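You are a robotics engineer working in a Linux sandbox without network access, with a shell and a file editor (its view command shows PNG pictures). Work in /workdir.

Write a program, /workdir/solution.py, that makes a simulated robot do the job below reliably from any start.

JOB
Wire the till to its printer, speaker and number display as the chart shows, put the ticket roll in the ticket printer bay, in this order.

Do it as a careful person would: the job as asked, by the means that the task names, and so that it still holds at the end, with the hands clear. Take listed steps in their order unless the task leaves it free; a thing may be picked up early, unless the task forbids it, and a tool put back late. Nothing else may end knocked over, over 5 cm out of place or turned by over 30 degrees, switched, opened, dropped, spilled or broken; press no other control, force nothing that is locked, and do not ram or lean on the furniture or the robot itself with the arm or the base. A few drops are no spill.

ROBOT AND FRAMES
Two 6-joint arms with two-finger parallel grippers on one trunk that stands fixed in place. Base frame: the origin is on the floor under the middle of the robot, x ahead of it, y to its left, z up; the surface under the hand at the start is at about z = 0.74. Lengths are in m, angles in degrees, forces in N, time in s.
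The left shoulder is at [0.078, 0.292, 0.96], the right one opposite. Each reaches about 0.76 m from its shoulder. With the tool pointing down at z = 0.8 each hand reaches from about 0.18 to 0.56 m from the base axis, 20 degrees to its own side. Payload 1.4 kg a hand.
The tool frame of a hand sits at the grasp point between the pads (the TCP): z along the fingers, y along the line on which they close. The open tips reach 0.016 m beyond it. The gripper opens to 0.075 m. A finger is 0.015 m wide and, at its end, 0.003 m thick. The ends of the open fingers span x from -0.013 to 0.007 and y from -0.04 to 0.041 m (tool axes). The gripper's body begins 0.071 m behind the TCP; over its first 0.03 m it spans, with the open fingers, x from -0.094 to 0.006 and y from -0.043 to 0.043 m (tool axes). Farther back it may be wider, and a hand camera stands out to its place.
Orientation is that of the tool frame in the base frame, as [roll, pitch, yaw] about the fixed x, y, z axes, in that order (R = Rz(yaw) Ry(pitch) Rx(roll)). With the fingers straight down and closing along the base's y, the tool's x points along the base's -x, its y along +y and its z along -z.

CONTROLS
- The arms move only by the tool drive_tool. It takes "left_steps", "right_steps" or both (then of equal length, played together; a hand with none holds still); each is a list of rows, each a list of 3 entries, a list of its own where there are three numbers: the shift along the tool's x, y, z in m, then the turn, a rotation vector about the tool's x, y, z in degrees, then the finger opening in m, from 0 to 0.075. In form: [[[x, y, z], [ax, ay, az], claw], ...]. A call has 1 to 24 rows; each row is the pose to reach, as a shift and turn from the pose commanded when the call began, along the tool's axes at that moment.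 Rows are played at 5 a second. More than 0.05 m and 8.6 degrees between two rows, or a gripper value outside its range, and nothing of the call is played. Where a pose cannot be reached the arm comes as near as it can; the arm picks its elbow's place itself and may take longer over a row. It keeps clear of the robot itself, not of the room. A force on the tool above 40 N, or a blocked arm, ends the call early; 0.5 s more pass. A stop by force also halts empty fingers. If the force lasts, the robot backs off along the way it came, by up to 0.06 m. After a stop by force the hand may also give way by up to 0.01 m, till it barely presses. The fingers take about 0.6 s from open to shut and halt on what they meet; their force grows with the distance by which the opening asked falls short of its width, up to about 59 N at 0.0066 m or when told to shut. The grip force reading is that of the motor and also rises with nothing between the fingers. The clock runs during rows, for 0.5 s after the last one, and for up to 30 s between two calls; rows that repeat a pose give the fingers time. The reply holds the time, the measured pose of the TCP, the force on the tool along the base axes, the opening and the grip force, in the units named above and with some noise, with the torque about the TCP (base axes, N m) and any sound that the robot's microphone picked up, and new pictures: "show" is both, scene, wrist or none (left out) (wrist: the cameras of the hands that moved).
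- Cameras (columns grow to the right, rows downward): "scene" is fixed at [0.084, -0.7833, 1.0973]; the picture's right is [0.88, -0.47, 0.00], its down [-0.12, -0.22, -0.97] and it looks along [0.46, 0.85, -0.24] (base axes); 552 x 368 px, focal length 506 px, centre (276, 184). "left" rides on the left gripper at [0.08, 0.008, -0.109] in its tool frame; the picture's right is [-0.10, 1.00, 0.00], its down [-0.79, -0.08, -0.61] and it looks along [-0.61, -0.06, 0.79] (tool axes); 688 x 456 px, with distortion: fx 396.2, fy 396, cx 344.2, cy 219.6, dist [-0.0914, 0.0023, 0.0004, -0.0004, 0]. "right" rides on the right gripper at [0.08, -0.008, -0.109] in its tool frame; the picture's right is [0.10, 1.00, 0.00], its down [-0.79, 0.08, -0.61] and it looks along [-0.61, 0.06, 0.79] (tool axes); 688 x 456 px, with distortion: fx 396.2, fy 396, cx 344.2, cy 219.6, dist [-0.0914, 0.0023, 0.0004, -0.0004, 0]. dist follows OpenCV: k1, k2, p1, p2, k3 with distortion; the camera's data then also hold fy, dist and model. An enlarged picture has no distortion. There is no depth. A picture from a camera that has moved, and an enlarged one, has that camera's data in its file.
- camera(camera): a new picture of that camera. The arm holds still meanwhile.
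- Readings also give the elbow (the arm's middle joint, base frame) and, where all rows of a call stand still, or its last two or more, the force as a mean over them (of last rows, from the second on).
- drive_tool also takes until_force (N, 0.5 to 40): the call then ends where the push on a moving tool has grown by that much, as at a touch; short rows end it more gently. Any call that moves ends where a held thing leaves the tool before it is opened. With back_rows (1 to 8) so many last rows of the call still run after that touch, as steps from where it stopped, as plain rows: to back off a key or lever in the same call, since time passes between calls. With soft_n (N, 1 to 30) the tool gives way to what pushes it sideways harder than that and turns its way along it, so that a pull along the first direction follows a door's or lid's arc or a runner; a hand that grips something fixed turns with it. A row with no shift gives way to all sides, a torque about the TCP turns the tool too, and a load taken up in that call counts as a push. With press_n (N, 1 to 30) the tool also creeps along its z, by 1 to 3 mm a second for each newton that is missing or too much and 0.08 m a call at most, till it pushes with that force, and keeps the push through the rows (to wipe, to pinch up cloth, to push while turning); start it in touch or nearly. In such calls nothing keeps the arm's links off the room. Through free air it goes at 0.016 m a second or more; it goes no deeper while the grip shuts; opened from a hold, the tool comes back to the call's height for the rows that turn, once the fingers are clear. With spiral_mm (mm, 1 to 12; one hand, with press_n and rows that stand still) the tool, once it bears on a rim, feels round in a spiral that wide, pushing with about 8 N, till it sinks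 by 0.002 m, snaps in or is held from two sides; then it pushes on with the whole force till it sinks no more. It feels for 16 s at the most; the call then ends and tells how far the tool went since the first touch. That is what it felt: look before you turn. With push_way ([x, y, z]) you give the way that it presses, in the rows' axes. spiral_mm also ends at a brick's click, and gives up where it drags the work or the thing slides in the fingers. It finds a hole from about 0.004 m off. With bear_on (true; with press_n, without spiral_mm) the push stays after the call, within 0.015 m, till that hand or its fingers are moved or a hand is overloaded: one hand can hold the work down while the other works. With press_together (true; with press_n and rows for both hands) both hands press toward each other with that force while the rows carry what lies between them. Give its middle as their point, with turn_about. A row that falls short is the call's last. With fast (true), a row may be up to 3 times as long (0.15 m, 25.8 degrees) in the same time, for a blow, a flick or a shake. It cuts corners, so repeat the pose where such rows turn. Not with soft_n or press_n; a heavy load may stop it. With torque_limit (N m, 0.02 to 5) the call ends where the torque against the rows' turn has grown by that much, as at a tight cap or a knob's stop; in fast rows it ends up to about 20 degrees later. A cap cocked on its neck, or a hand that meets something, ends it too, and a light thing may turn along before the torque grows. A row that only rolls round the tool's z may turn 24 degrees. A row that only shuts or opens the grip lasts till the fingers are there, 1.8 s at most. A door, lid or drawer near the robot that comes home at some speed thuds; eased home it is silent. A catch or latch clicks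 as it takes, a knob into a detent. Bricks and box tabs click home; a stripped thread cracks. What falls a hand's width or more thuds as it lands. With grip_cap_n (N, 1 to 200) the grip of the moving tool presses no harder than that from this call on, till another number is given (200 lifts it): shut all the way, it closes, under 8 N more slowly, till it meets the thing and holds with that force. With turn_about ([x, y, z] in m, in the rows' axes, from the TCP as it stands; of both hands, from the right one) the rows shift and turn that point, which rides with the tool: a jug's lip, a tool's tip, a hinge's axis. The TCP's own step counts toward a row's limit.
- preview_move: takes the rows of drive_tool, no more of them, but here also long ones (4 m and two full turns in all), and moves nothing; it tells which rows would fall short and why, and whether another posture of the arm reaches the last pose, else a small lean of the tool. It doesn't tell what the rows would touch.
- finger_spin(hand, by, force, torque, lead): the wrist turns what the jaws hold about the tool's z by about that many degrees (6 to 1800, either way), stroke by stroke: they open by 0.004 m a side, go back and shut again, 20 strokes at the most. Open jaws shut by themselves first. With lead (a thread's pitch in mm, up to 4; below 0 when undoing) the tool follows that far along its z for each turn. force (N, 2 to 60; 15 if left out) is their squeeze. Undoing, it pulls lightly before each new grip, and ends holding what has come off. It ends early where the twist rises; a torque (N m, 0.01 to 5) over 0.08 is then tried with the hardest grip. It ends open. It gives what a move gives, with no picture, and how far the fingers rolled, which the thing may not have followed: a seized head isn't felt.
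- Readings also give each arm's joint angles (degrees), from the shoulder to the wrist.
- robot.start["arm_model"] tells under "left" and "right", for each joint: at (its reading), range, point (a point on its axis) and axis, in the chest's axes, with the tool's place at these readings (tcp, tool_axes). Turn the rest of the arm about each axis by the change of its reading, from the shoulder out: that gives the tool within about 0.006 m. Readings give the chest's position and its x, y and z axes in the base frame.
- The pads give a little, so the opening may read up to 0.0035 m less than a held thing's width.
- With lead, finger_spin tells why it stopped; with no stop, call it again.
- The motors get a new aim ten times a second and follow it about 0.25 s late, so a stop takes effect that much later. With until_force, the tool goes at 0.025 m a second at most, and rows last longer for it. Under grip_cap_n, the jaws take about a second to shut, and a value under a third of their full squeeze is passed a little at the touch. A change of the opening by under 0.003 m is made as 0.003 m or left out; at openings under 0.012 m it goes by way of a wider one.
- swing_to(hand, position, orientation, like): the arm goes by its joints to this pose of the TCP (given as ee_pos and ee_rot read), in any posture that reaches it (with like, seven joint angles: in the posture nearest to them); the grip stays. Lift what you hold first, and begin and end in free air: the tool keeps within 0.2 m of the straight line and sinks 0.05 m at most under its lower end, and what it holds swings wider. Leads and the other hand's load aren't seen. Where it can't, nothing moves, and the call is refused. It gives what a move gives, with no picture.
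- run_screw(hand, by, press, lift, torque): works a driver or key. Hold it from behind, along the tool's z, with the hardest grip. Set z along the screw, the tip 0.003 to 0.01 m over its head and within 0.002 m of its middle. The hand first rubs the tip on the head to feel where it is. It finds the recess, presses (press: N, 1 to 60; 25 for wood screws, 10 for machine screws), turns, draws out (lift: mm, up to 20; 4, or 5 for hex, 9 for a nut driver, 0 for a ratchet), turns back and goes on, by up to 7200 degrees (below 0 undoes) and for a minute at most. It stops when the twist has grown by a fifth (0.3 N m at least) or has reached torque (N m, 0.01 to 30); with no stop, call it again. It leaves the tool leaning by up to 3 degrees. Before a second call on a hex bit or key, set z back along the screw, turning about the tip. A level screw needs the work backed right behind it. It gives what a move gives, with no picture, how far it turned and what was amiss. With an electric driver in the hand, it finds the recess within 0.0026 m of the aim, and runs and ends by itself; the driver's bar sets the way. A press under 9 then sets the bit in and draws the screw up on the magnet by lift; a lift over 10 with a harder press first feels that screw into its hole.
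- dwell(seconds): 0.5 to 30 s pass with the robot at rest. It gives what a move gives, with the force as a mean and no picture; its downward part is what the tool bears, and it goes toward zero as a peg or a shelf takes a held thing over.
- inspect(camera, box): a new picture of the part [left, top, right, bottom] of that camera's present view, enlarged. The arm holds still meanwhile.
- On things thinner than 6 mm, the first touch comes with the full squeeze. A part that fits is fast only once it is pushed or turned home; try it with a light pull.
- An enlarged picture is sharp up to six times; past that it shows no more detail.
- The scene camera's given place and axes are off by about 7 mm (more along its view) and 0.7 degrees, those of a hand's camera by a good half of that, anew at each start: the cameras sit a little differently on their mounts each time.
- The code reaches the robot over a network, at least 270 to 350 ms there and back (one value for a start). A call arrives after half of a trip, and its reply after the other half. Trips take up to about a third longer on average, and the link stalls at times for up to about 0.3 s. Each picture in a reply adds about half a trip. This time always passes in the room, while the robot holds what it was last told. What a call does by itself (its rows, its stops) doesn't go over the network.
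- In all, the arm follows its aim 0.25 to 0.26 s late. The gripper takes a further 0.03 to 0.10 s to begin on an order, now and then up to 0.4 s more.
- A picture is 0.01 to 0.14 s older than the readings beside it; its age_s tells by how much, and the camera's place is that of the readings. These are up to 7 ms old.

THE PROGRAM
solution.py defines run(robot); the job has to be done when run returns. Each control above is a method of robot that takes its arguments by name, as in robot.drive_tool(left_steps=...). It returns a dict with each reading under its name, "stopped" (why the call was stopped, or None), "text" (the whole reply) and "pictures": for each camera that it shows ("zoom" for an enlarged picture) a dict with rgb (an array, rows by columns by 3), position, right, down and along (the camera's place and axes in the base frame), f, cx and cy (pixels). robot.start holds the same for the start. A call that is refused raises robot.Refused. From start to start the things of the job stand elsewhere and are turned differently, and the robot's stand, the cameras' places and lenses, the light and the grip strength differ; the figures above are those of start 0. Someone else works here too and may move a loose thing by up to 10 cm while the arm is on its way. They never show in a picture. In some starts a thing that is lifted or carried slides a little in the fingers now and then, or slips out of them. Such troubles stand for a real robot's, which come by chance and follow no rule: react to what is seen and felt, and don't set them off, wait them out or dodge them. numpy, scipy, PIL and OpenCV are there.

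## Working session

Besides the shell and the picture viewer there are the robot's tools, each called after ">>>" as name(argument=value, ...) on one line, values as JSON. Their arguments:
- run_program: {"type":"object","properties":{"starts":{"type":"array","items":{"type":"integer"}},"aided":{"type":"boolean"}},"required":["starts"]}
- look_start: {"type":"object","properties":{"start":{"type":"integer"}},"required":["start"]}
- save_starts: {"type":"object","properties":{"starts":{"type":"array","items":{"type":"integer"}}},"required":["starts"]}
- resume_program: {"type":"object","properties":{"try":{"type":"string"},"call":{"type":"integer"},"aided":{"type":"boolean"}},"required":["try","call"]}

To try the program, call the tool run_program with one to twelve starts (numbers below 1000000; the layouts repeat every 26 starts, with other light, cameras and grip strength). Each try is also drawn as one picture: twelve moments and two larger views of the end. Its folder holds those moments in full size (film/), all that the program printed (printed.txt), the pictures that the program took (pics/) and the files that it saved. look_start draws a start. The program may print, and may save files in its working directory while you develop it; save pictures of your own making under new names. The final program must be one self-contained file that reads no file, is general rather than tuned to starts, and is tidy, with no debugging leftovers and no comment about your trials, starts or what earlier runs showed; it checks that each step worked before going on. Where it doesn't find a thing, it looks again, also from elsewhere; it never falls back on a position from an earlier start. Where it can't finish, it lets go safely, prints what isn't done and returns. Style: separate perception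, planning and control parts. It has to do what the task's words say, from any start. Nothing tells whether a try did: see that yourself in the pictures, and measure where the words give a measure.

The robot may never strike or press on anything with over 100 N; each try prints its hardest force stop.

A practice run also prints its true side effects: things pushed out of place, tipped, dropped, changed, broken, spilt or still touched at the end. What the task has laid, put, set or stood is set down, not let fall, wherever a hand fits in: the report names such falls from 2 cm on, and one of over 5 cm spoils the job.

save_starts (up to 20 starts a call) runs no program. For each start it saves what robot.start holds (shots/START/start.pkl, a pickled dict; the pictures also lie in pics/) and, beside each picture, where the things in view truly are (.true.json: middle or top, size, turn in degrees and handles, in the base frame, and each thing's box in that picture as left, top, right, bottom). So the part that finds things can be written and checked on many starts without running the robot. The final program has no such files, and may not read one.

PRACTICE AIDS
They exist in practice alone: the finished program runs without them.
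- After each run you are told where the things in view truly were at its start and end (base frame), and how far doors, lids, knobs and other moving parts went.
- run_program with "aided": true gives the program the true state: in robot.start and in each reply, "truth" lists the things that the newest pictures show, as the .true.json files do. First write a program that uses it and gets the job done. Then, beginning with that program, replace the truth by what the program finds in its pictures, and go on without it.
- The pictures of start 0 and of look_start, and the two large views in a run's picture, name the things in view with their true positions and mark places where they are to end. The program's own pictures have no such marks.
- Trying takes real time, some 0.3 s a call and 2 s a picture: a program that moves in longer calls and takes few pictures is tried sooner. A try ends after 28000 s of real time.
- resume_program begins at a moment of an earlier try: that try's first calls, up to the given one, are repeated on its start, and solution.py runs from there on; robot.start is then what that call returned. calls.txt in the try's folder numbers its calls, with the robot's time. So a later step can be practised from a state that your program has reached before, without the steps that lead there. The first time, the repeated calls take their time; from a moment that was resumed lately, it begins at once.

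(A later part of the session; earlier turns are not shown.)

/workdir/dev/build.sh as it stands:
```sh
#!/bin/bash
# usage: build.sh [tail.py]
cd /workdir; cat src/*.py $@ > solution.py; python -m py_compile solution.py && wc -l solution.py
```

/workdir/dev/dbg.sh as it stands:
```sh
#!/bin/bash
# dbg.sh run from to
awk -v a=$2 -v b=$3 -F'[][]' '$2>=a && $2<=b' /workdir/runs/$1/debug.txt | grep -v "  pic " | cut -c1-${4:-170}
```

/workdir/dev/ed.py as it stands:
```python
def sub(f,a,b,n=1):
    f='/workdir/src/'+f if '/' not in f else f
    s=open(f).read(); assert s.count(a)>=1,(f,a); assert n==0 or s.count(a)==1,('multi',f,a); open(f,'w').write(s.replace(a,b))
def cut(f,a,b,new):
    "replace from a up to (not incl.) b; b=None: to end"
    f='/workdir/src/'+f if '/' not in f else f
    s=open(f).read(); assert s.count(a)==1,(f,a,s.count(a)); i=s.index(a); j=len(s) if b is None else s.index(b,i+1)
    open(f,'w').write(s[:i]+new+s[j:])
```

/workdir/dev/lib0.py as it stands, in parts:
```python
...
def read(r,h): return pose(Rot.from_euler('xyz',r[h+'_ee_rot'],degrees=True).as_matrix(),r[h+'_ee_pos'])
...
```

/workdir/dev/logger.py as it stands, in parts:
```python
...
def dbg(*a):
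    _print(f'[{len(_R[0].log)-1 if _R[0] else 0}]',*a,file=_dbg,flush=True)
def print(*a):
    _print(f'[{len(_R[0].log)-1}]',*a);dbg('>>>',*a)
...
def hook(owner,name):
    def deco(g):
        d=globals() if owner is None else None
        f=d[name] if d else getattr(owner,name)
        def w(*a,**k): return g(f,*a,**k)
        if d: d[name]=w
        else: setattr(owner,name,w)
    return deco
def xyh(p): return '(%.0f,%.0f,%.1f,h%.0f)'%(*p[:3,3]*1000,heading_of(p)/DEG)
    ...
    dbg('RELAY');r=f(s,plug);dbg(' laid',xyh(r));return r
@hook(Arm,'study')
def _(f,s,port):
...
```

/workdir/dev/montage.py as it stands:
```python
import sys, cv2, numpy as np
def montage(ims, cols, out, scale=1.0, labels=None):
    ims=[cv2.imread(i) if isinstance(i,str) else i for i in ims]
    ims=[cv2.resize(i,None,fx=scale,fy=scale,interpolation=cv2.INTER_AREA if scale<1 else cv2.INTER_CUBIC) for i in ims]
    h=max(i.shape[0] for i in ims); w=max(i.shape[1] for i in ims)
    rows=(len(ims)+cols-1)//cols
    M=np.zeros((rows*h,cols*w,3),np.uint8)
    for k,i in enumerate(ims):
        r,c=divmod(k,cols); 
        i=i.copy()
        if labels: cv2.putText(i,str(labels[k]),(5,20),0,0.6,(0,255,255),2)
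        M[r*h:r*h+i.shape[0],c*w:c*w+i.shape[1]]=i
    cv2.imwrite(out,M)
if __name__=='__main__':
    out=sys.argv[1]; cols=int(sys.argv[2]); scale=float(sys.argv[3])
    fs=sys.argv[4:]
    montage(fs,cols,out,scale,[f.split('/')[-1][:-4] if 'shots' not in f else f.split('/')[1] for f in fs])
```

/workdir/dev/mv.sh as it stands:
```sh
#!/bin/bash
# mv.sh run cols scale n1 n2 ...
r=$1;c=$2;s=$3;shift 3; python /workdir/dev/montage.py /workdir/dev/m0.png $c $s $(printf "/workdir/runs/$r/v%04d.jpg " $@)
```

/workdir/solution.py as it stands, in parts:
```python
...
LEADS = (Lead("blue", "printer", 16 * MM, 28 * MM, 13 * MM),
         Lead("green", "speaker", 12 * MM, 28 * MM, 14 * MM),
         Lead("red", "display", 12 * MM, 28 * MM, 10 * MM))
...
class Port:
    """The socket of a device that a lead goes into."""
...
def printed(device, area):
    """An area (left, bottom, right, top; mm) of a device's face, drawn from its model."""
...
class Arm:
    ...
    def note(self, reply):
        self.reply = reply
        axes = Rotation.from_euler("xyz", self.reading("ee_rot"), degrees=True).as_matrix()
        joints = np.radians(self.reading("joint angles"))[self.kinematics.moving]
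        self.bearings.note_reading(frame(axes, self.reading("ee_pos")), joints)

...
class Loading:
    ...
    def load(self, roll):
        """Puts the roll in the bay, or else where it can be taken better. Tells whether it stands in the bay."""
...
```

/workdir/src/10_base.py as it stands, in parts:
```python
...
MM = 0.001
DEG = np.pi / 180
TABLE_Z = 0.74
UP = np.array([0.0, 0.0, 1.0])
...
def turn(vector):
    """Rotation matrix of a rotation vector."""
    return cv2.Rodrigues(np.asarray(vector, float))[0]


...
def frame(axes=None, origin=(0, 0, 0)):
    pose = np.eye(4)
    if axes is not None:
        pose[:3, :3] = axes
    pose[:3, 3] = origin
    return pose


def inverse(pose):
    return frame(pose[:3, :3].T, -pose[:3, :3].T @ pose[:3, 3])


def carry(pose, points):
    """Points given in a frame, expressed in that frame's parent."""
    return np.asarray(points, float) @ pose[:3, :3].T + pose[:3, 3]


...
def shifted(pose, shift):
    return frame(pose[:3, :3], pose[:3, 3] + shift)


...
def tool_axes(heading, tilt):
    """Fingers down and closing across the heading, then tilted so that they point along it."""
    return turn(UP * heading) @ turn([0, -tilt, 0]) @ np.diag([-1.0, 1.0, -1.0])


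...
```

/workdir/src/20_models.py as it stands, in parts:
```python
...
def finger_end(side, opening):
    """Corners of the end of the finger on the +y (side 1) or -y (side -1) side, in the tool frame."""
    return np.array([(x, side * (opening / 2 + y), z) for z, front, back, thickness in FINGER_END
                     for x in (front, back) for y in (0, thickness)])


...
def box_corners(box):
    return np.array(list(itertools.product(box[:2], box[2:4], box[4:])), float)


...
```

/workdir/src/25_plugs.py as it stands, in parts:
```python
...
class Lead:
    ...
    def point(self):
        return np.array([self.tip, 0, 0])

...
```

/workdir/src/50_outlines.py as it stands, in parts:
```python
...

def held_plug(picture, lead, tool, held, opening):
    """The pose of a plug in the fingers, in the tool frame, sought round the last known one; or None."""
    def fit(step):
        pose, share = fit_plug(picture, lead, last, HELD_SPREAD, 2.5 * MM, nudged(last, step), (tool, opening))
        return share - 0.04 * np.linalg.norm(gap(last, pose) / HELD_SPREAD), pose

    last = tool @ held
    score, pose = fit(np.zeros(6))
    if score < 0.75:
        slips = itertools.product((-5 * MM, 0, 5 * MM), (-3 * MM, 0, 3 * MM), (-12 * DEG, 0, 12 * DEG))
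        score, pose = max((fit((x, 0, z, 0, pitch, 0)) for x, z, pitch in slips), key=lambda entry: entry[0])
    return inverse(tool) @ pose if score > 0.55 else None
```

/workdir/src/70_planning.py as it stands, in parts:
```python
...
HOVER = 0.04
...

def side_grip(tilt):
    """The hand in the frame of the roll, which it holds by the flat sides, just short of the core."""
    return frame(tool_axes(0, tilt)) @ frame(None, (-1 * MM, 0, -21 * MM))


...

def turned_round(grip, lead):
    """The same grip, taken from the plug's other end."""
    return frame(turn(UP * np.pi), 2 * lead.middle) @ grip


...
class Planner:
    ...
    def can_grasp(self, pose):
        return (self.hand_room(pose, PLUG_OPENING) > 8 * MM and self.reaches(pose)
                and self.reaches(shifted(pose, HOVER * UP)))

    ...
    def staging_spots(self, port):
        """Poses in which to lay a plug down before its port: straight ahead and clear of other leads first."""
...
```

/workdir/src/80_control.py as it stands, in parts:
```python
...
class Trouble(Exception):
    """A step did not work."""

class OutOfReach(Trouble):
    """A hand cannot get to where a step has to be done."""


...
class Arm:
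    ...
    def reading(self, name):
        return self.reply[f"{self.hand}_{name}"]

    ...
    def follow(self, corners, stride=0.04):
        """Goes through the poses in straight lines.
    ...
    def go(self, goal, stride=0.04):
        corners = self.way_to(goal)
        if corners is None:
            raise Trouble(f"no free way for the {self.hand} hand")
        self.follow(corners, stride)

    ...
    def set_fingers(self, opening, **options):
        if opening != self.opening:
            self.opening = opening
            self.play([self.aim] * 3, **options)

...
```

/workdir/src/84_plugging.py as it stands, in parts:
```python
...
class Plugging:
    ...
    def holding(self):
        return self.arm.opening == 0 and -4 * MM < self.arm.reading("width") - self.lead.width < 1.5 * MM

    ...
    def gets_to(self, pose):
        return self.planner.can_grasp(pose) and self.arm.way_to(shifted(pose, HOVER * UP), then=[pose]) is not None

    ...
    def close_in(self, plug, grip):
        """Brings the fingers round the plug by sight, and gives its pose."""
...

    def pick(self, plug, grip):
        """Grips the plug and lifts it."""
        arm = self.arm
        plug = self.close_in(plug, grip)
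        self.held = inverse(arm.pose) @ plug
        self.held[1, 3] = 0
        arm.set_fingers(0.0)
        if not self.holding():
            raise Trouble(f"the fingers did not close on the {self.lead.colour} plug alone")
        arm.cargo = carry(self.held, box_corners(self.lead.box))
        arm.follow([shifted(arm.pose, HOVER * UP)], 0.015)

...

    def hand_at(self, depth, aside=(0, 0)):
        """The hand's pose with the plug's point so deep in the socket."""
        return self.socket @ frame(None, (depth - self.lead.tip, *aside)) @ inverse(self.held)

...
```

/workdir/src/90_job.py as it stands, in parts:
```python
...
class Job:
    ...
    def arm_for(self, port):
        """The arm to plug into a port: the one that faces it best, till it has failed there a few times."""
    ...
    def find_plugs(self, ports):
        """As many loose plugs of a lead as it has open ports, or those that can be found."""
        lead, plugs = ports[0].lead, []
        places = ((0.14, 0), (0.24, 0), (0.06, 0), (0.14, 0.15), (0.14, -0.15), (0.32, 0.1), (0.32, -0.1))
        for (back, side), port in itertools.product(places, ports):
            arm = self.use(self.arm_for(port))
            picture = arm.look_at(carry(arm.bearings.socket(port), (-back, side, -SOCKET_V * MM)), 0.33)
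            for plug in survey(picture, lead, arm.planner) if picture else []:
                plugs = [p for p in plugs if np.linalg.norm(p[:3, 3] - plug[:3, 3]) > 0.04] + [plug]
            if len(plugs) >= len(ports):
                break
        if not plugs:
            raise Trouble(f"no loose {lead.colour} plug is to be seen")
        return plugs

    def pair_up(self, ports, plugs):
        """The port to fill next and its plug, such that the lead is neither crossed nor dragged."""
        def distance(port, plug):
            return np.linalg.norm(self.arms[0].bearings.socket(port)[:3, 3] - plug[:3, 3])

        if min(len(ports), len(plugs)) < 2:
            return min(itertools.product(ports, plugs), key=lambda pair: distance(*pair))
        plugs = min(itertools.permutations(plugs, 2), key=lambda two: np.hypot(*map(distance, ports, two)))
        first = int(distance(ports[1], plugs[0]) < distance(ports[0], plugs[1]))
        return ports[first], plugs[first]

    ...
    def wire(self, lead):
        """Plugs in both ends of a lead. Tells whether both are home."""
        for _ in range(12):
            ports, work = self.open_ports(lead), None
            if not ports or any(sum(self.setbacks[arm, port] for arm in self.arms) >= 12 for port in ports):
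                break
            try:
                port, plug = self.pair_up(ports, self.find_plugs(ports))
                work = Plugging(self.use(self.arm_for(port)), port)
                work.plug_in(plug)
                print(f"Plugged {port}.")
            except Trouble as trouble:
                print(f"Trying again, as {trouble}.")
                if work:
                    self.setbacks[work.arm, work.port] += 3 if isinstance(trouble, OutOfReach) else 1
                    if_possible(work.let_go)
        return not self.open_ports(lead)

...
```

View /workdir/runs/019_start1/film.png

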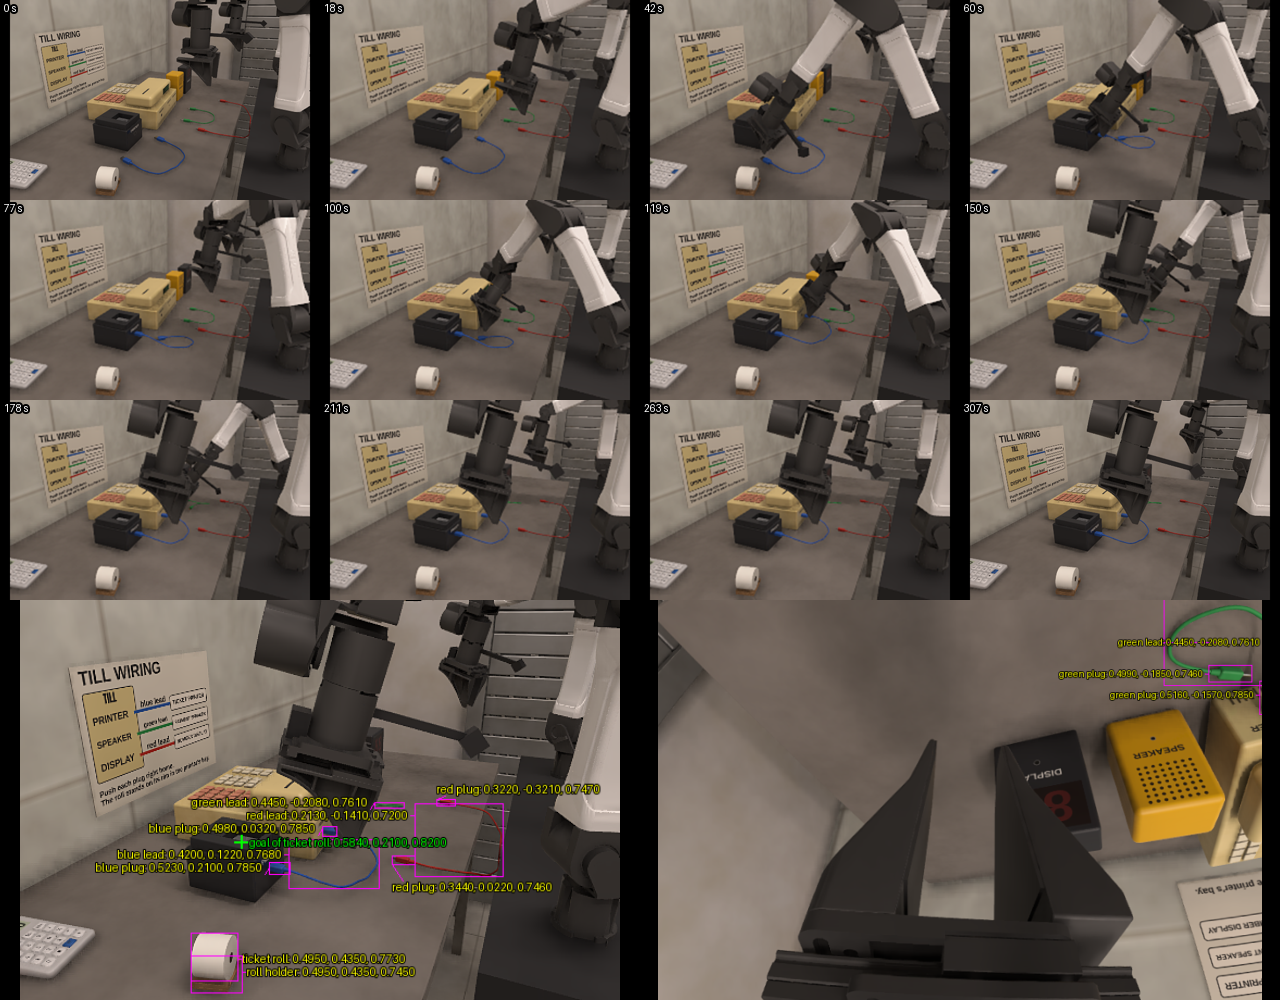

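```bash
cd /workdir && dev/mv.sh 019_start10 3 0.62 113 143 148 158 160 181 196 198 232 247 257 260
```

```text
(no output)
```

View /workdir/dev/m0.png

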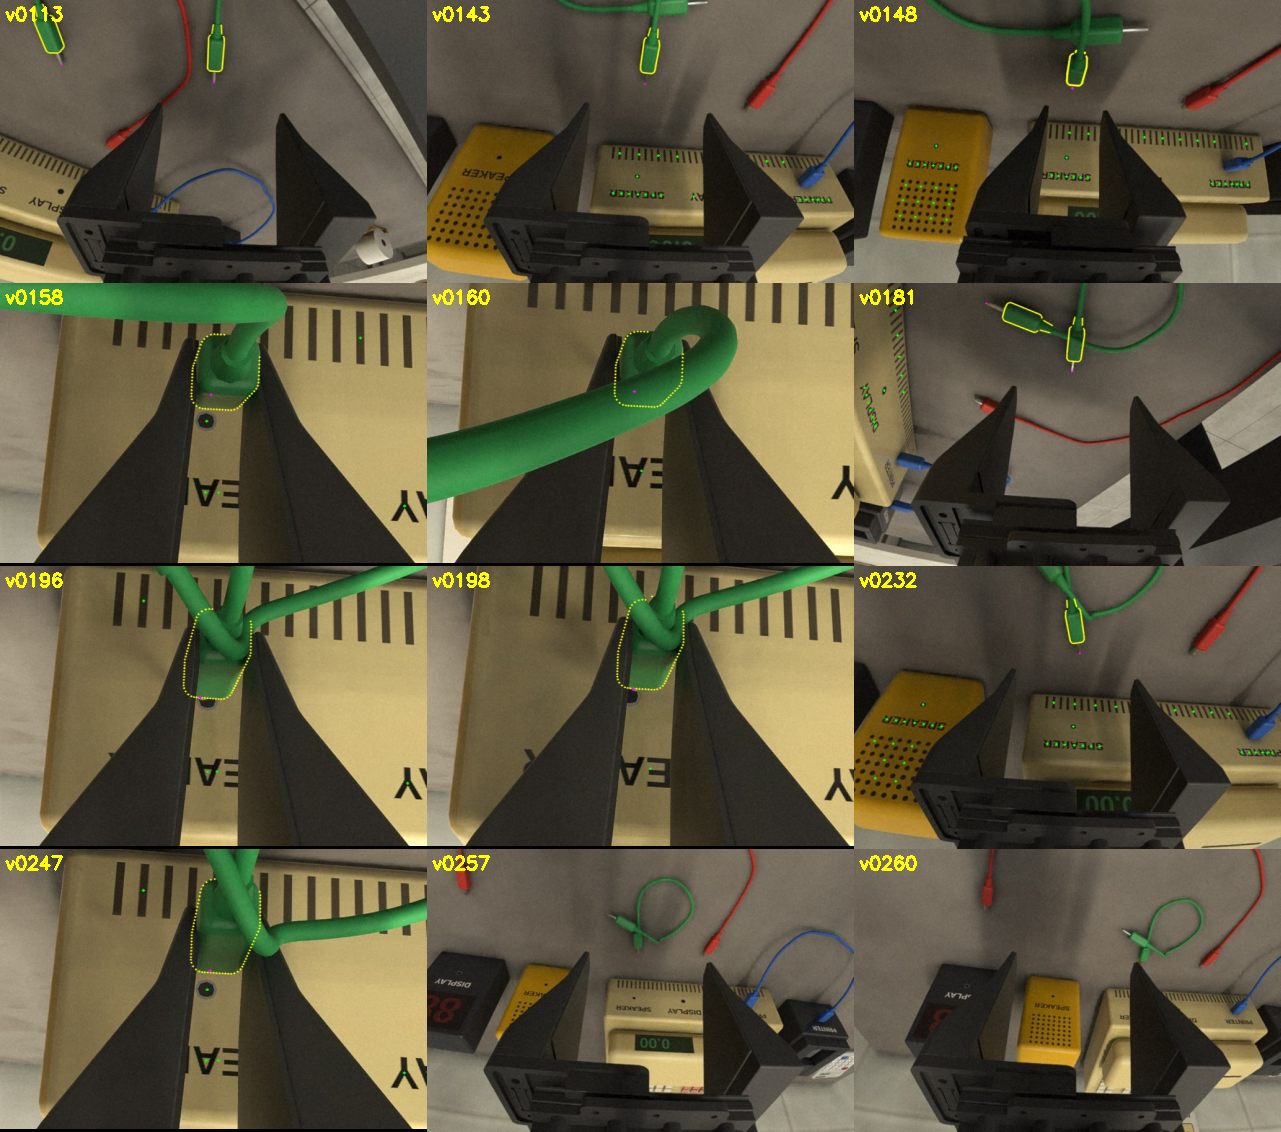

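```bash
cd /workdir
cat > /tmp/e2.py <<'E'
exec(open('/workdir/dev/ed.py').read())
sub('90_job.py','such that the lead is neither crossed nor dragged."""','such that the lead\'s ends move apart and do not cross."""')
sub('90_job.py','first = int(distance(ports[1], plugs[0]) < distance(ports[0], plugs[1]))','first = int(distance(ports[1], plugs[0]) > distance(ports[0], plugs[1]))')
sub('90_job.py','''            try:
                port, plug = self.pair_up(ports, self.find_plugs(ports))
''','''            port = ports[0]
            try:
                port, plug = self.pair_up(ports, self.find_plugs(ports))
''')
sub('90_job.py','''                if work:
                    self.setbacks[work.arm, work.port] += 3 if isinstance(trouble, OutOfReach) else 1
''','''                self.setbacks[self.arm_for(port), port] += 3 if isinstance(trouble, Hopeless) else 1
                if work:
''')
sub('90_job.py','raise Trouble(f"no loose','raise Hopeless(f"no loose')
sub('80_control.py','''class OutOfReach(Trouble):
    """A hand cannot get to where a step has to be done."""''','''class Hopeless(Trouble):
    """A step is not worth trying again with the same hand."""''')
sub('84_plugging.py','OutOfReach','Hopeless',0)
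sub('50_outlines.py','''def held_plug(''','''def lead_course(points, plug, lead, stride=0.012):
    """Level frames that follow the lead's points back from a lying plug, each with x towards the plug."""
    place = plug @ frame(None, (-lead.length - lead.boot, 0, 0))
    for _ in range(8):
        x, y = -carry(inverse(place), points)[:, :2].T
        bends = np.arctan2(y, x)[np.abs(np.hypot(x, y) - stride) < stride / 4]
        bends = bends[np.abs(bends) < 45 * DEG]
        if len(bends) < 3:
            return
        place = place @ frame(turn(UP * np.median(bends))) @ frame(None, (-stride, 0, 0))
        yield place


def held_plug(''')
sub('70_planning.py','''def side_grip(''','''def lead_grip(tilt):
    """The hand in a frame on a lead, as high as a lying plug's, with the fingertips on the table."""
    axes = tool_axes(0, tilt)
    tip = finger_end(1, 0)[:4] @ axes.T
    return frame(axes, (-tip[:, 0].mean(), 0, -5.5 * MM - tip[:, 2].min()))


def side_grip(''')
sub('70_planning.py','''def turned_round(grip, lead):
    """The same grip, taken from the plug's other end."""
    return frame(turn(UP * np.pi), 2 * lead.middle) @ grip
''','''def from_both_ends(kind, middle=np.zeros(3)):
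    """Grips of a kind at several tilts, then the same turned round about a point."""
    grips = [kind(tilt * DEG) for tilt in (15, 0, 30, -15, 45)]
    return grips + [frame(turn(UP * np.pi), 2 * middle) @ grip for grip in grips]
''')
cut('84_plugging.py','    def pick(self, plug, grip):','    def hand_at(','''    def grasp(self, plug):
        self.held = inverse(self.arm.pose) @ plug
        self.arm.set_fingers(0.0)
        self.arm.cargo = carry(self.held, box_corners(self.lead.box))

    def pick(self, plug, grip):
        """Grips the plug and lifts it."""
        self.grasp(self.close_in(plug, grip))
        self.held[1, 3] = 0
        if not self.holding():
            raise Trouble(f"the fingers did not close on the {self.lead.colour} plug alone")
        self.arm.follow([shifted(self.arm.pose, HOVER * UP)], 0.015)

    def release(self):
        self.arm.set_fingers(self.lead.width + 0.014)
        self.held, self.arm.cargo = None, np.zeros((0, 3))

    def lay_down(self, hover=HOVER):
        """Lays the held plug down before its port and gives its pose."""
        for spot in self.planner.staging_spots(self.port):
            pose = spot @ inverse(self.held)
            if self.gets_to(pose):
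                self.arm.go(shifted(pose, hover * UP), 0.025)
                lowest = carry(pose, np.vstack([self.arm.cargo, finger_end(1, self.lead.width)]))[:, 2].min()
                self.arm.follow([shifted(pose, UP * (TABLE_Z + 1 * MM - lowest))], 0.015)
                self.release()
                self.arm.follow([shifted(self.arm.pose, HOVER * UP)], 0.02)
                return spot
        raise Trouble(f"there is no place to lay the {self.lead.colour} plug")

    def tug(self, plug, grip):
        """Draws the plug along the table by its lead to before its port, and gives that place."""
        self.arm.go(shifted(plug @ grip, HOVER * UP))
        self.arm.follow([plug @ grip], 0.008)
        self.grasp(plug)
        self.arm.follow([shifted(self.arm.pose, 0.015 * UP)], 0.008)
        return self.lay_down(0.015)

    def relay(self, plug):
        """Moves a plug that lies badly to a better place, and gives that place."""
        spots = self.planner.staging_spots(self.port)

        def serves(grip):
            return self.gets_to(plug @ grip) and any(self.planner.can_grasp(spot @ grip) for spot in spots)

        for grip in filter(serves, from_both_ends(plug_grip, self.lead.middle)):
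            self.pick(plug, grip)
            return self.lay_down()
        course = lead_course(self.planner.bench.clutter[self.lead], plug, self.lead)
        grips = (inverse(plug) @ place @ grip for place in course for grip in from_both_ends(lead_grip))
        for grip in filter(serves, grips):
            return self.tug(plug, grip)
        raise Hopeless(f"the {self.arm.hand} hand cannot take the {self.lead.colour} plug")

''')
L='/workdir/dev/logger.py'
sub(L,'''@hook(Arm,'study')''','''@hook(Plugging,'tug')
def _(f,s,plug,grip):
    dbg('TUG',xyh(plug),'at',xyh(plug@grip),'tilt %.0f'%(np.arccos(-grip[2,2])/DEG));return f(s,plug,grip)
@hook(Plugging,'grasp')
def _(f,s,plug):
    f(s,plug);dbg(' grasp w',s.arm.reading('width'),'f',s.arm.reading('force'))
@hook(Arm,'study')''')
E
python /tmp/e2.py && dev/build.sh dev/logger.py && sed -n 1,60p dev/x4.py; sed -n 135,142p runs/019_start1/calls.txt | cut -c1-150; sed -n '/^def past_fingers/,$p' src/20_models.py
```

```text
2147 solution.py
def run(robot):
    robot=Logged(robot)
    try:
        job=Job(robot);job.find_roll();job.load_roll();job.arms[0].park()
    except Exception: dbg(traceback.format_exc());raise
    finally: robot.save()
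135 202.4 s drive_tool
136 204.1 s drive_tool
137 205.6 s drive_tool
138 206.0 s preview_move
139 208.3 s drive_tool
140 210.2 s drive_tool
141 211.3 s drive_tool
142 212.5 s preview_move
def past_fingers(points, eye, opening, margin):
    """Which points the eye sees clear of nearly shut fingers; all in the tool frame."""
    x, y, z = np.moveaxis(np.linspace(points, eye, 60), 2, 0)
    front = np.interp(-z, *np.array([(-z, x) for x, z in FINGER_PROFILE[3:8]]).T)
    within = (np.abs(y) > opening / 2 - margin) & (x > front - margin) & (x < 0.0055 + margin) & (z < 0.016 + margin)
    return ~within.any(axis=0)


def box_corners(box):
    return np.array(list(itertools.product(box[:2], box[2:4], box[4:])), float)


def box_distance(points, box):
    """Distance of points from a box; negative inside it."""
    beyond = np.maximum(np.array(box[::2]) - points, points - np.array(box[1::2]))
    return np.linalg.norm(np.maximum(beyond, 0), axis=-1) + np.minimum(beyond.max(axis=-1), 0)


# The direction, in the tool frame, in which the camera sees past the fingertips.
FREE_SIGHT = np.array([-np.sin(19 * DEG), 0.0, np.cos(19 * DEG)])
ROLL_RADIUS, ROLL_CORE, ROLL_WIDTH = 0.029, 0.006, 0.044
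# The roll with its holder, in the roll's frame: y along its axis, z up.
ROLL_BOX = (-0.031, 0.031, -0.026, 0.026, -0.033, 0.03)
# In the printer's frame: the bay's floor, as a face, and the middle of the roll as it stands there.
BAY_FLOOR, BAY_DEPTH = frame(turn([0, np.pi / 2, 0]), (0.0495, 0.0, 0.08)), 0.024
ROLL_SEAT = BAY_FLOOR[:3, 3] + ROLL_RADIUS * UP
ROLL_RIMS = np.array([(x, side * ROLL_WIDTH / 2, z) for x, z in disc_outline(0, 0, 2 * ROLL_RADIUS) for side in (-1, 1)])
```

```bash
cd /workdir && cat > dev/mkres.sh <<'E'
#!/bin/bash
# mkres.sh run call : builds solution.py that resumes the job from that call of the run (filled ports read from printed.txt)
cd /workdir
python - "$1" "$2" <<'P'
import sys,re,pickle,base64,zlib,cv2,numpy as np
run,call=sys.argv[1],int(sys.argv[2])
log=pickle.load(open(f'runs/{run}/log.pkl','rb'))
S=log[0];S={k:v for k,v in S.items() if k!='truth'}
S['pictures']={c:dict(d,rgb=cv2.imencode('.jpg',d['rgb'],[1,95])[1].tobytes()) for c,d in S['pictures'].items()}
def plain(o):
    if isinstance(o,dict): return {k:plain(v) for k,v in o.items()}
    if isinstance(o,np.ndarray): return o.tolist()
    return o
done=[(m[2],m[3]) for m in re.finditer(r'\[(\d+)\] Plugged the (\w+) lead into the (\w+)',open(f'runs/{run}/printed.txt').read()) if int(m[1])<=call]
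open('dev/xres.py','w').write(f'''
import base64,zlib
_S=pickle.loads(zlib.decompress(base64.b64decode({base64.b64encode(zlib.compress(pickle.dumps(plain(S))))!r})))
for d in _S['pictures'].values(): d['rgb']=cv2.imdecode(np.frombuffer(d['rgb'],np.uint8),1)
@hook(Job,'__init__')
def _(f,s,robot):
    now=robot.start;robot.start=_S;f(s,robot);robot.log[0]=_S
    r=robot.dwell(seconds=0.5)
    for a in s.arms:
        a.note(r);a.aim=a.bearings.read;a.moves_since_stop=0;a.opening=a.reading('width')
    s.bench.filled|={{Port(d,l) for c,d in {done!r} for l in LEADS if l.colour==c}}
''')
print(done)
P
dev/build.sh dev/logger.py dev/xres.py $3
E
chmod +x dev/mkres.sh; dev/mkres.sh 019_start1 137
```

```text
[('blue', 'printer'), ('blue', 'till'), ('green', 'till')]
2158 solution.py
```

>>> resume_program(try="019_start1", call=137, aided=true)

```text
start 1: the program ran to its end; ended at 530 s after 214 calls; force stops 0; side effects: none; picture: runs/020_start1/film.png
truly, at the start (base frame, m): blue lead middle [0.395, 0.258, 0.743]; blue plug middle [0.465, 0.151, 0.746], turned -105.0 degrees; blue plug middle [0.509, 0.316, 0.746], turned -105.0 degrees; green lead middle [0.353, -0.106, 0.743]; green plug middle [0.425, -0.034, 0.746], turned -85.0 degrees; green plug middle [0.437, -0.163, 0.746], turned -85.0 degrees; red lead middle [0.213, -0.141, 0.72]; red plug middle [0.344, 0.022, 0.746], turned -94.0 degrees; red plug middle [0.322, -0.321, 0.747], turned -93.0 degrees; ticket roll middle [0.495, 0.435, 0.773], turned 15.0 degrees; ticket printer bay top [0.584, 0.21, 0.82], turned -90.0 degrees; roll holder middle [0.495, 0.435, 0.745], turned 15.0 degrees
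truly, at the end (base frame, m): blue lead middle [0.42, 0.122, 0.768]; blue plug middle [0.498, 0.032, 0.785], turned -85.0 degrees; blue plug middle [0.523, 0.21, 0.785], turned -90.0 degrees; green lead middle [0.441, -0.222, 0.777]; green plug middle [0.516, -0.157, 0.785], turned -85.0 degrees; green plug middle [0.524, -0.28, 0.785], turned -90.0 degrees; red lead middle [0.386, -0.254, 0.757]; red plug middle [0.506, -0.077, 0.785], turned -85.0 degrees; red plug middle [0.522, -0.415, 0.785], turned -90.0 degrees; ticket roll middle [0.584, 0.211, 0.849], turned -90.0 degrees; ticket printer bay top [0.584, 0.21, 0.82], turned -90.0 degrees; roll holder middle [0.498, 0.434, 0.745], turned 17.0 degrees
[50] Plugged the green lead into the speaker.
[117] Plugged the red lead into the display.
[161] Plugged the red lead into the till.
[186] Trying again, as the left arm did not get there: stopped in row 7 (left hand): the held thing left the tool; the commanded pose is now the measured one.
[212] The roll stands in the bay.
[214] The job is done.
[214] real time 459 cpu 30
```

```bash
cd /workdir && dev/dbg.sh 020_start1 0 215 150 | grep -v "PUSH\|held \[" 
```

```text
[7]   standing (486,439,768.7,h105) [([0.495, 0.435, 0.773], 15.0, 2)]
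[11]   lying green ['(487,-184,743.5,h71)']
[11] STUDY right the green lead into the speaker
[17]  device (546,-278,740.0,h-0) off [ 0.  -0.5  0.2 -2.1 -1.   0.3] mount [-5.7 -1.9  3.  -0.  -0.1  0. ]
[24]   lying green ['(515,-171,745.6,h70)']
[26] PICK right the green lead into the speaker (515,-171,745.6,h70) tilt 48
[29]   near ('(514,-166,745.4,h70)', array([ 3.8,  3.2, -0.2,  0. ,  0. , -0.4])) 0.84 true [0.499, -0.185, 0.746] -20.0 90
[31]   near ('(514,-166,746.2,h70)', array([0.2, 0.3, 0.9, 0. , 0. , 0.4])) 0.97 true [0.499, -0.185, 0.746] -20.0 90
[32]  closed in [-0.2  0.4 -0.2  0.2 -0.2  0.2] f [0.5, 0.6, 2.1]
[33]  grasp w 0.0107 f [-1.0, -0.2, 1.4]
[34]  picked w 0.0107 [ 0.   0.  -0.4 -0.1  0.2  0.3]
[38]  SIGHT [-21.6  -0.2   1.8  -0.1  -0.4   0.6] true [0.486, -0.281, 0.787] -89.0 90
[40]  SIGHT [-3.7  0.5  1.8 -0.  -0.5  0.1] true [0.504, -0.28, 0.787] -90.0 90
[42]  SIGHT [-3.4  0.9 -0.1  0.1  0.   0.1] true [0.504, -0.279, 0.785] -90.0 90
[46]    ! ['heard: snap'] None
[50] >>> Plugged the green lead into the speaker.
[54]   lying red ['(368,24,744.3,h-4)']
[57]   lying red []
[60]   lying red ['(347,-323,742.5,h-4)']
[60] STUDY right the red lead into the display
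[66]  device (546,-412,740.0,h0) off [ 0.  -0.6  0.3 -2.  -1.   0.3] mount [-6.  -1.9  3.  -0.1 -0.  -0. ]
[73]   lying red ['(348,-319,744.6,h-3)']
[74] RELAY
[75] PICK right the red lead into the display (348,-319,744.6,h-3) tilt 15
[78]   near ('(348,-318,744.7,h-2)', array([-0.4,  0.8,  0.2,  0. ,  0. ,  0.2])) 0.82 true [0.322, -0.321, 0.747] -93.0 90
[80]   near ('(349,-318,745.1,h-3)', array([ 0.6, -0.2,  0.4,  0. ,  0. , -0.2])) 0.84 true [0.322, -0.321, 0.747] -93.0 90
[81]  closed in [ 0.6 -0.6  0.1  0.2  0.2  0.1] f [-1.1, 0.9, 1.8]
[82]  grasp w 0.011 f [1.0, 0.6, 2.5]
[83]  picked w 0.011 [ 0.6  0.   0.3  0.1 -0.2  0.1]
[89]  laid (475,-413,746.0,h0)
[93]   lying red ['(476,-413,743.3,h-3)']
[95] PICK right the red lead into the display (476,-413,743.3,h-3) tilt 48
[98]   near ('(478,-414,744.3,h-3)', array([ 1.6, -0.2,  1.1,  0. ,  0. , -0.2])) 0.95 true [0.449, -0.416, 0.746] -93.0 90
[100]   near ('(477,-414,745.3,h-3)', array([-0.6, -0.1,  1. ,  0. ,  0. , -0.1])) 0.89 true [0.449, -0.416, 0.746] -93.0 90
[101]  closed in [-0.5 -0.5 -0.2 -0.1 -0.1 -0.1] f [-0.6, 0.4, 1.9]
[102]  grasp w 0.0107 f [-0.3, -1.6, -0.6]
[103]  picked w 0.0107 [-0.2  0.  -0.6  0.   0.1 -0.1]
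[107]  SIGHT [-22.5  -0.2   1.3  -0.2  -0.   -0.1] true [0.487, -0.415, 0.786] -90.0 90
[109]  SIGHT [-4.1  0.5  0.1 -0.1 -0.   0.3] true [0.506, -0.415, 0.785] -90.0 90
[113]    ! ['heard: snap'] None
[117] >>> Plugged the red lead into the display.
[121]   lying red ['(364,32,744.3,h43)']
[121] STUDY right the red lead into the till
[127]  device (528,-53,740.0,h5) off [ 0.  -0.5  0.1 -1.9 -1.1  0.3] mount [-5.7 -1.9  3.1 -0.  -0.1 -0. ]
[134]   lying red ['(364,33,744.4,h42)']
[136] PICK right the red lead into the till (364,33,744.4,h42) tilt 36
[139]   near ('(363,34,745.8,h43)', array([0.6, 0.8, 1.4, 0. , 0. , 0.3])) 0.97 true [0.344, 0.017, 0.746] -48.0 90
[141]   near ('(364,34,745.1,h42)', array([ 0.8, -0.4, -0.7,  0. ,  0. , -0.3])) 1.00 true [0.344, 0.017, 0.746] -48.0 90
[142]  closed in [ 0.3  0.2 -0.3  0.1 -0.  -0. ] f [-0.2, -1.1, 2.9]
[143]  grasp w 0.0107 f [-1.9, -1.5, 2.4]
[144]  picked w 0.0107 [ 0.4  0.  -0.   0.1  0.   0.1]
[148]  SIGHT [-21.1  -0.3   1.9  -0.3  -0.6   0.5] true [0.473, -0.081, 0.788] -84.0 90
[150]  SIGHT [-5.6  1.5  0.3 -0.2  0.4 -0.1] true [0.489, -0.078, 0.786] -85.0 89
[152]  SIGHT [-5.4  0.  -0.8 -0.1  0.  -0.2] true [0.489, -0.079, 0.785] -85.0 90
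[157]    ! ['heard: snap'] None
[161] >>> Plugged the red lead into the till.
[163] STUDY left the blue lead into the printer
[169]  device (544,207,740.0,h-1) off [-0.  -0.5  0.1 -1.2 -1.2  0.1] mount [-1.8  0.7  3.   0.4 -0.1 -0.4]
[172]   standing (500,432,775.3,h105) [([0.495, 0.435, 0.773], 15.0, 2)]
[173] ROLL PICK (500,432,775.3,h105) side tilt 20
[176]   roll near (501,432,776.8,h105) [ 0.2 -0.5  1.5  0.   0.  -0.1] [97.1 97.1] [([0.495, 0.435, 0.773], 15.0, 2)]
[178]   roll near (500,434,776.0,h105) [ 1.9 -0.1 -0.8 -0.2 -0.   0.1] [87.3 87.3] [([0.495, 0.435, 0.773], 15.0, 2)]
[180]   roll near (500,434,775.9,h105) [ 0.1 -0.3 -0.2 -0.1  0.   0.1] [80.8 81.7] [([0.495, 0.435, 0.773], 15.0, 2)]
[185]    ! [] stopped in row 7 (left hand): the held thing left the tool; the commanded pose is now the measured one
[186] >>> Trying again, as the left arm did not get there: stopped in row 7 (left hand): the held thing left the tool; the commanded pose is now the m
[191]   standing (475,364,770.9,h66) [([0.47, 0.366, 0.769], -24.0, 44)]
[192] ROLL PICK (475,364,770.9,h66) side tilt 20
[195]   roll near (476,362,772.3,h67) [-1.1 -1.2  1.4  0.7  0.   0.2] [94.1 94.1] [([0.47, 0.366, 0.769], -24.0, 44)]
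[197]   roll near (476,364,771.3,h67) [ 1.4  0.5 -1.   0.4 -0.   0.1] [98. 98.] [([0.47, 0.366, 0.769], -24.0, 44)]
[199]   roll near (476,364,771.0,h67) [ 0.3 -0.1 -0.3  0.2  0.  -0.1] [92.3 92.3] [([0.47, 0.366, 0.769], -24.0, 44)]
[205]   bay False [0. 0. 0. 0. 0. 0.]
[205]   roll near (533,206,884.0,h179) [ 0.4 -0.3 -1.1 -0.  -0.   0.2] [73.4 78.7] [([0.526, 0.211, 0.883], -91.0, 50)]
[207]   bay True [ 0.3  0.1 -0.4  0.  -0.  -0. ]
[207]   roll near (596,205,885.5,h180) [-0.6  0.2  0.8  0.1 -0.   0.1] [100. 100.] [([0.587, 0.21, 0.884], -90.0, 49)]
[212]   roll near (590,203,852.6,h-1) [-5.2 -1.6  3.6 -0.  -0.  -0.5] [100. 100.] [([0.584, 0.211, 0.849], -90.0, 56)]
[212] >>> The roll stands in the bay.
[214] >>> The job is done.
[214] >>> real time 459 cpu 30
```

View /workdir/runs/020_start1/film.png

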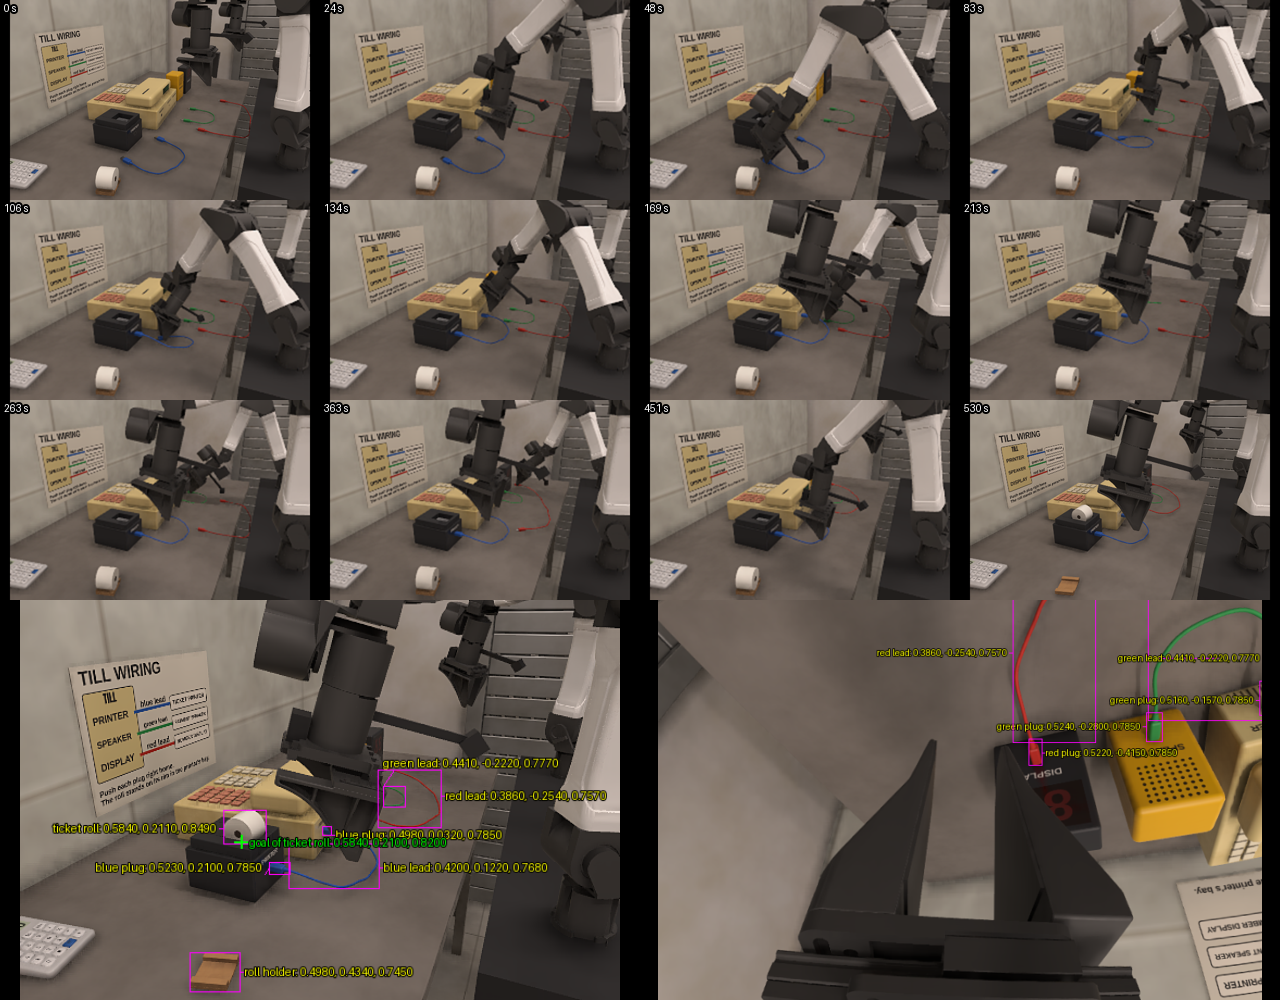

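```bash
cd /workdir && cat > dev/x6.py <<'E'
_tugged=[]
_pg=plug_grip
@hook(Plugging,'gets_to')
def _(f,s,pose):
    import inspect
    if not _tugged:
        names=[fr.function for fr in inspect.stack()[:8]]
        if 'serves' not in names and 'lay_down' not in names: return False
    return f(s,pose)
@hook(None,'from_both_ends')
def _(f,kind,*a):
    return [] if kind is plug_grip and not _tugged else f(kind,*a)
@hook(Plugging,'tug')
def _(f,s,*a):
    _tugged.append(1);return f(s,*a)
@hook(Job,'wire')
def _(f,s,lead):
    return lead.colour!='red' and f(s,lead)
E
dev/mkres.sh 019_start1 137 dev/x6.py
```

```text
[('blue', 'printer'), ('blue', 'till'), ('green', 'till')]
2176 solution.py
```

>>> resume_program(try="019_start1", call=137, aided=true)

```text
start 1: the program ran to its end; ended at 316 s after 68 calls; force stops 0; side effects: none; picture: runs/021_start1/film.png
truly, at the start (base frame, m): blue lead middle [0.395, 0.258, 0.743]; blue plug middle [0.465, 0.151, 0.746], turned -105.0 degrees; blue plug middle [0.509, 0.316, 0.746], turned -105.0 degrees; green lead middle [0.353, -0.106, 0.743]; green plug middle [0.425, -0.034, 0.746], turned -85.0 degrees; green plug middle [0.437, -0.163, 0.746], turned -85.0 degrees; red lead middle [0.213, -0.141, 0.72]; red plug middle [0.344, 0.022, 0.746], turned -94.0 degrees; red plug middle [0.322, -0.321, 0.747], turned -93.0 degrees; ticket roll middle [0.495, 0.435, 0.773], turned 15.0 degrees; ticket printer bay top [0.584, 0.21, 0.82], turned -90.0 degrees; roll holder middle [0.495, 0.435, 0.745], turned 15.0 degrees
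truly, at the end (base frame, m): blue lead middle [0.42, 0.122, 0.768]; blue plug middle [0.498, 0.032, 0.785], turned -85.0 degrees; blue plug middle [0.523, 0.21, 0.785], turned -90.0 degrees; green lead middle [0.444, -0.224, 0.775]; green plug middle [0.516, -0.157, 0.785], turned -85.0 degrees; green plug middle [0.523, -0.28, 0.785], turned -90.0 degrees; red lead middle [0.213, -0.141, 0.72]; red plug middle [0.344, 0.022, 0.746], turned -94.0 degrees; red plug middle [0.322, -0.321, 0.747], turned -93.0 degrees; ticket roll middle [0.495, 0.435, 0.773], turned 15.0 degrees; ticket printer bay top [0.584, 0.21, 0.82], turned -90.0 degrees; roll holder middle [0.495, 0.435, 0.745], turned 15.0 degrees
[66] Plugged the green lead into the speaker.
[68] Not done: wiring the till to the display, putting the roll in the bay.
[68] real time 124 cpu 15
```

```bash
cd /workdir && dev/dbg.sh 021_start1 0 215 150 | grep -v "PUSH\|held \[" 
```

```text
[7]   standing (486,439,768.8,h105) [([0.495, 0.435, 0.773], 15.0, 2)]
[11]   lying green ['(487,-182,743.1,h71)']
[11] STUDY right the green lead into the speaker
[17]  device (546,-278,740.0,h-0) off [ 0.  -0.6  0.2 -2.1 -1.   0.3] mount [-5.8 -2.   3.2 -0.  -0.1  0. ]
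[24]   lying green ['(516,-170,745.4,h70)']
[25] RELAY
[26] TUG (516,-170,745.4,h70) at (497,-221,756.4,h69) tilt 15
[30]  grasp w 0.0018 f [-2.0, -0.1, 3.3]
[37]  laid (476,-278,746.0,h70)
[41]   lying green ['(494,-281,745.0,h32)']
[43] PICK right the green lead into the speaker (494,-281,745.0,h32) tilt 44
[46]   near ('(495,-278,744.9,h34)', array([ 2.4,  1.7, -0. ,  0. ,  0. ,  1.3])) 0.81 true [0.472, -0.29, 0.746] -57.0 90
[48]   near ('(495,-278,745.5,h32)', array([-0.3, -0.3,  0.6,  0. ,  0. , -1.2])) 0.83 true [0.472, -0.29, 0.746] -57.0 90
[49]  closed in [ 0.7 -0.2 -0.3 -0.   0.2 -0.2] f [-1.7, -0.5, 2.0]
[50]  grasp w 0.0107 f [0.8, -0.2, 0.3]
[51]  picked w 0.0107 [ 0.7  0.   0.4  0.1 -0.2 -0.2]
[55]  SIGHT [-20.5  -0.7   0.7  -0.   -0.2   0.3] true [0.487, -0.281, 0.786] -90.0 90
[57]  SIGHT [-3.5  0.3  0.4 -0.4 -0.6  0.2] true [0.503, -0.28, 0.786] -90.0 90
[62]    ! ['heard: snap'] None
[66] >>> Plugged the green lead into the speaker.
[68] >>> Not done: wiring the till to the display, putting the roll in the bay.
[68] >>> real time 124 cpu 15
```

```bash
cd /workdir && dev/build.sh dev/logger.py
```

```text
2147 solution.py
```

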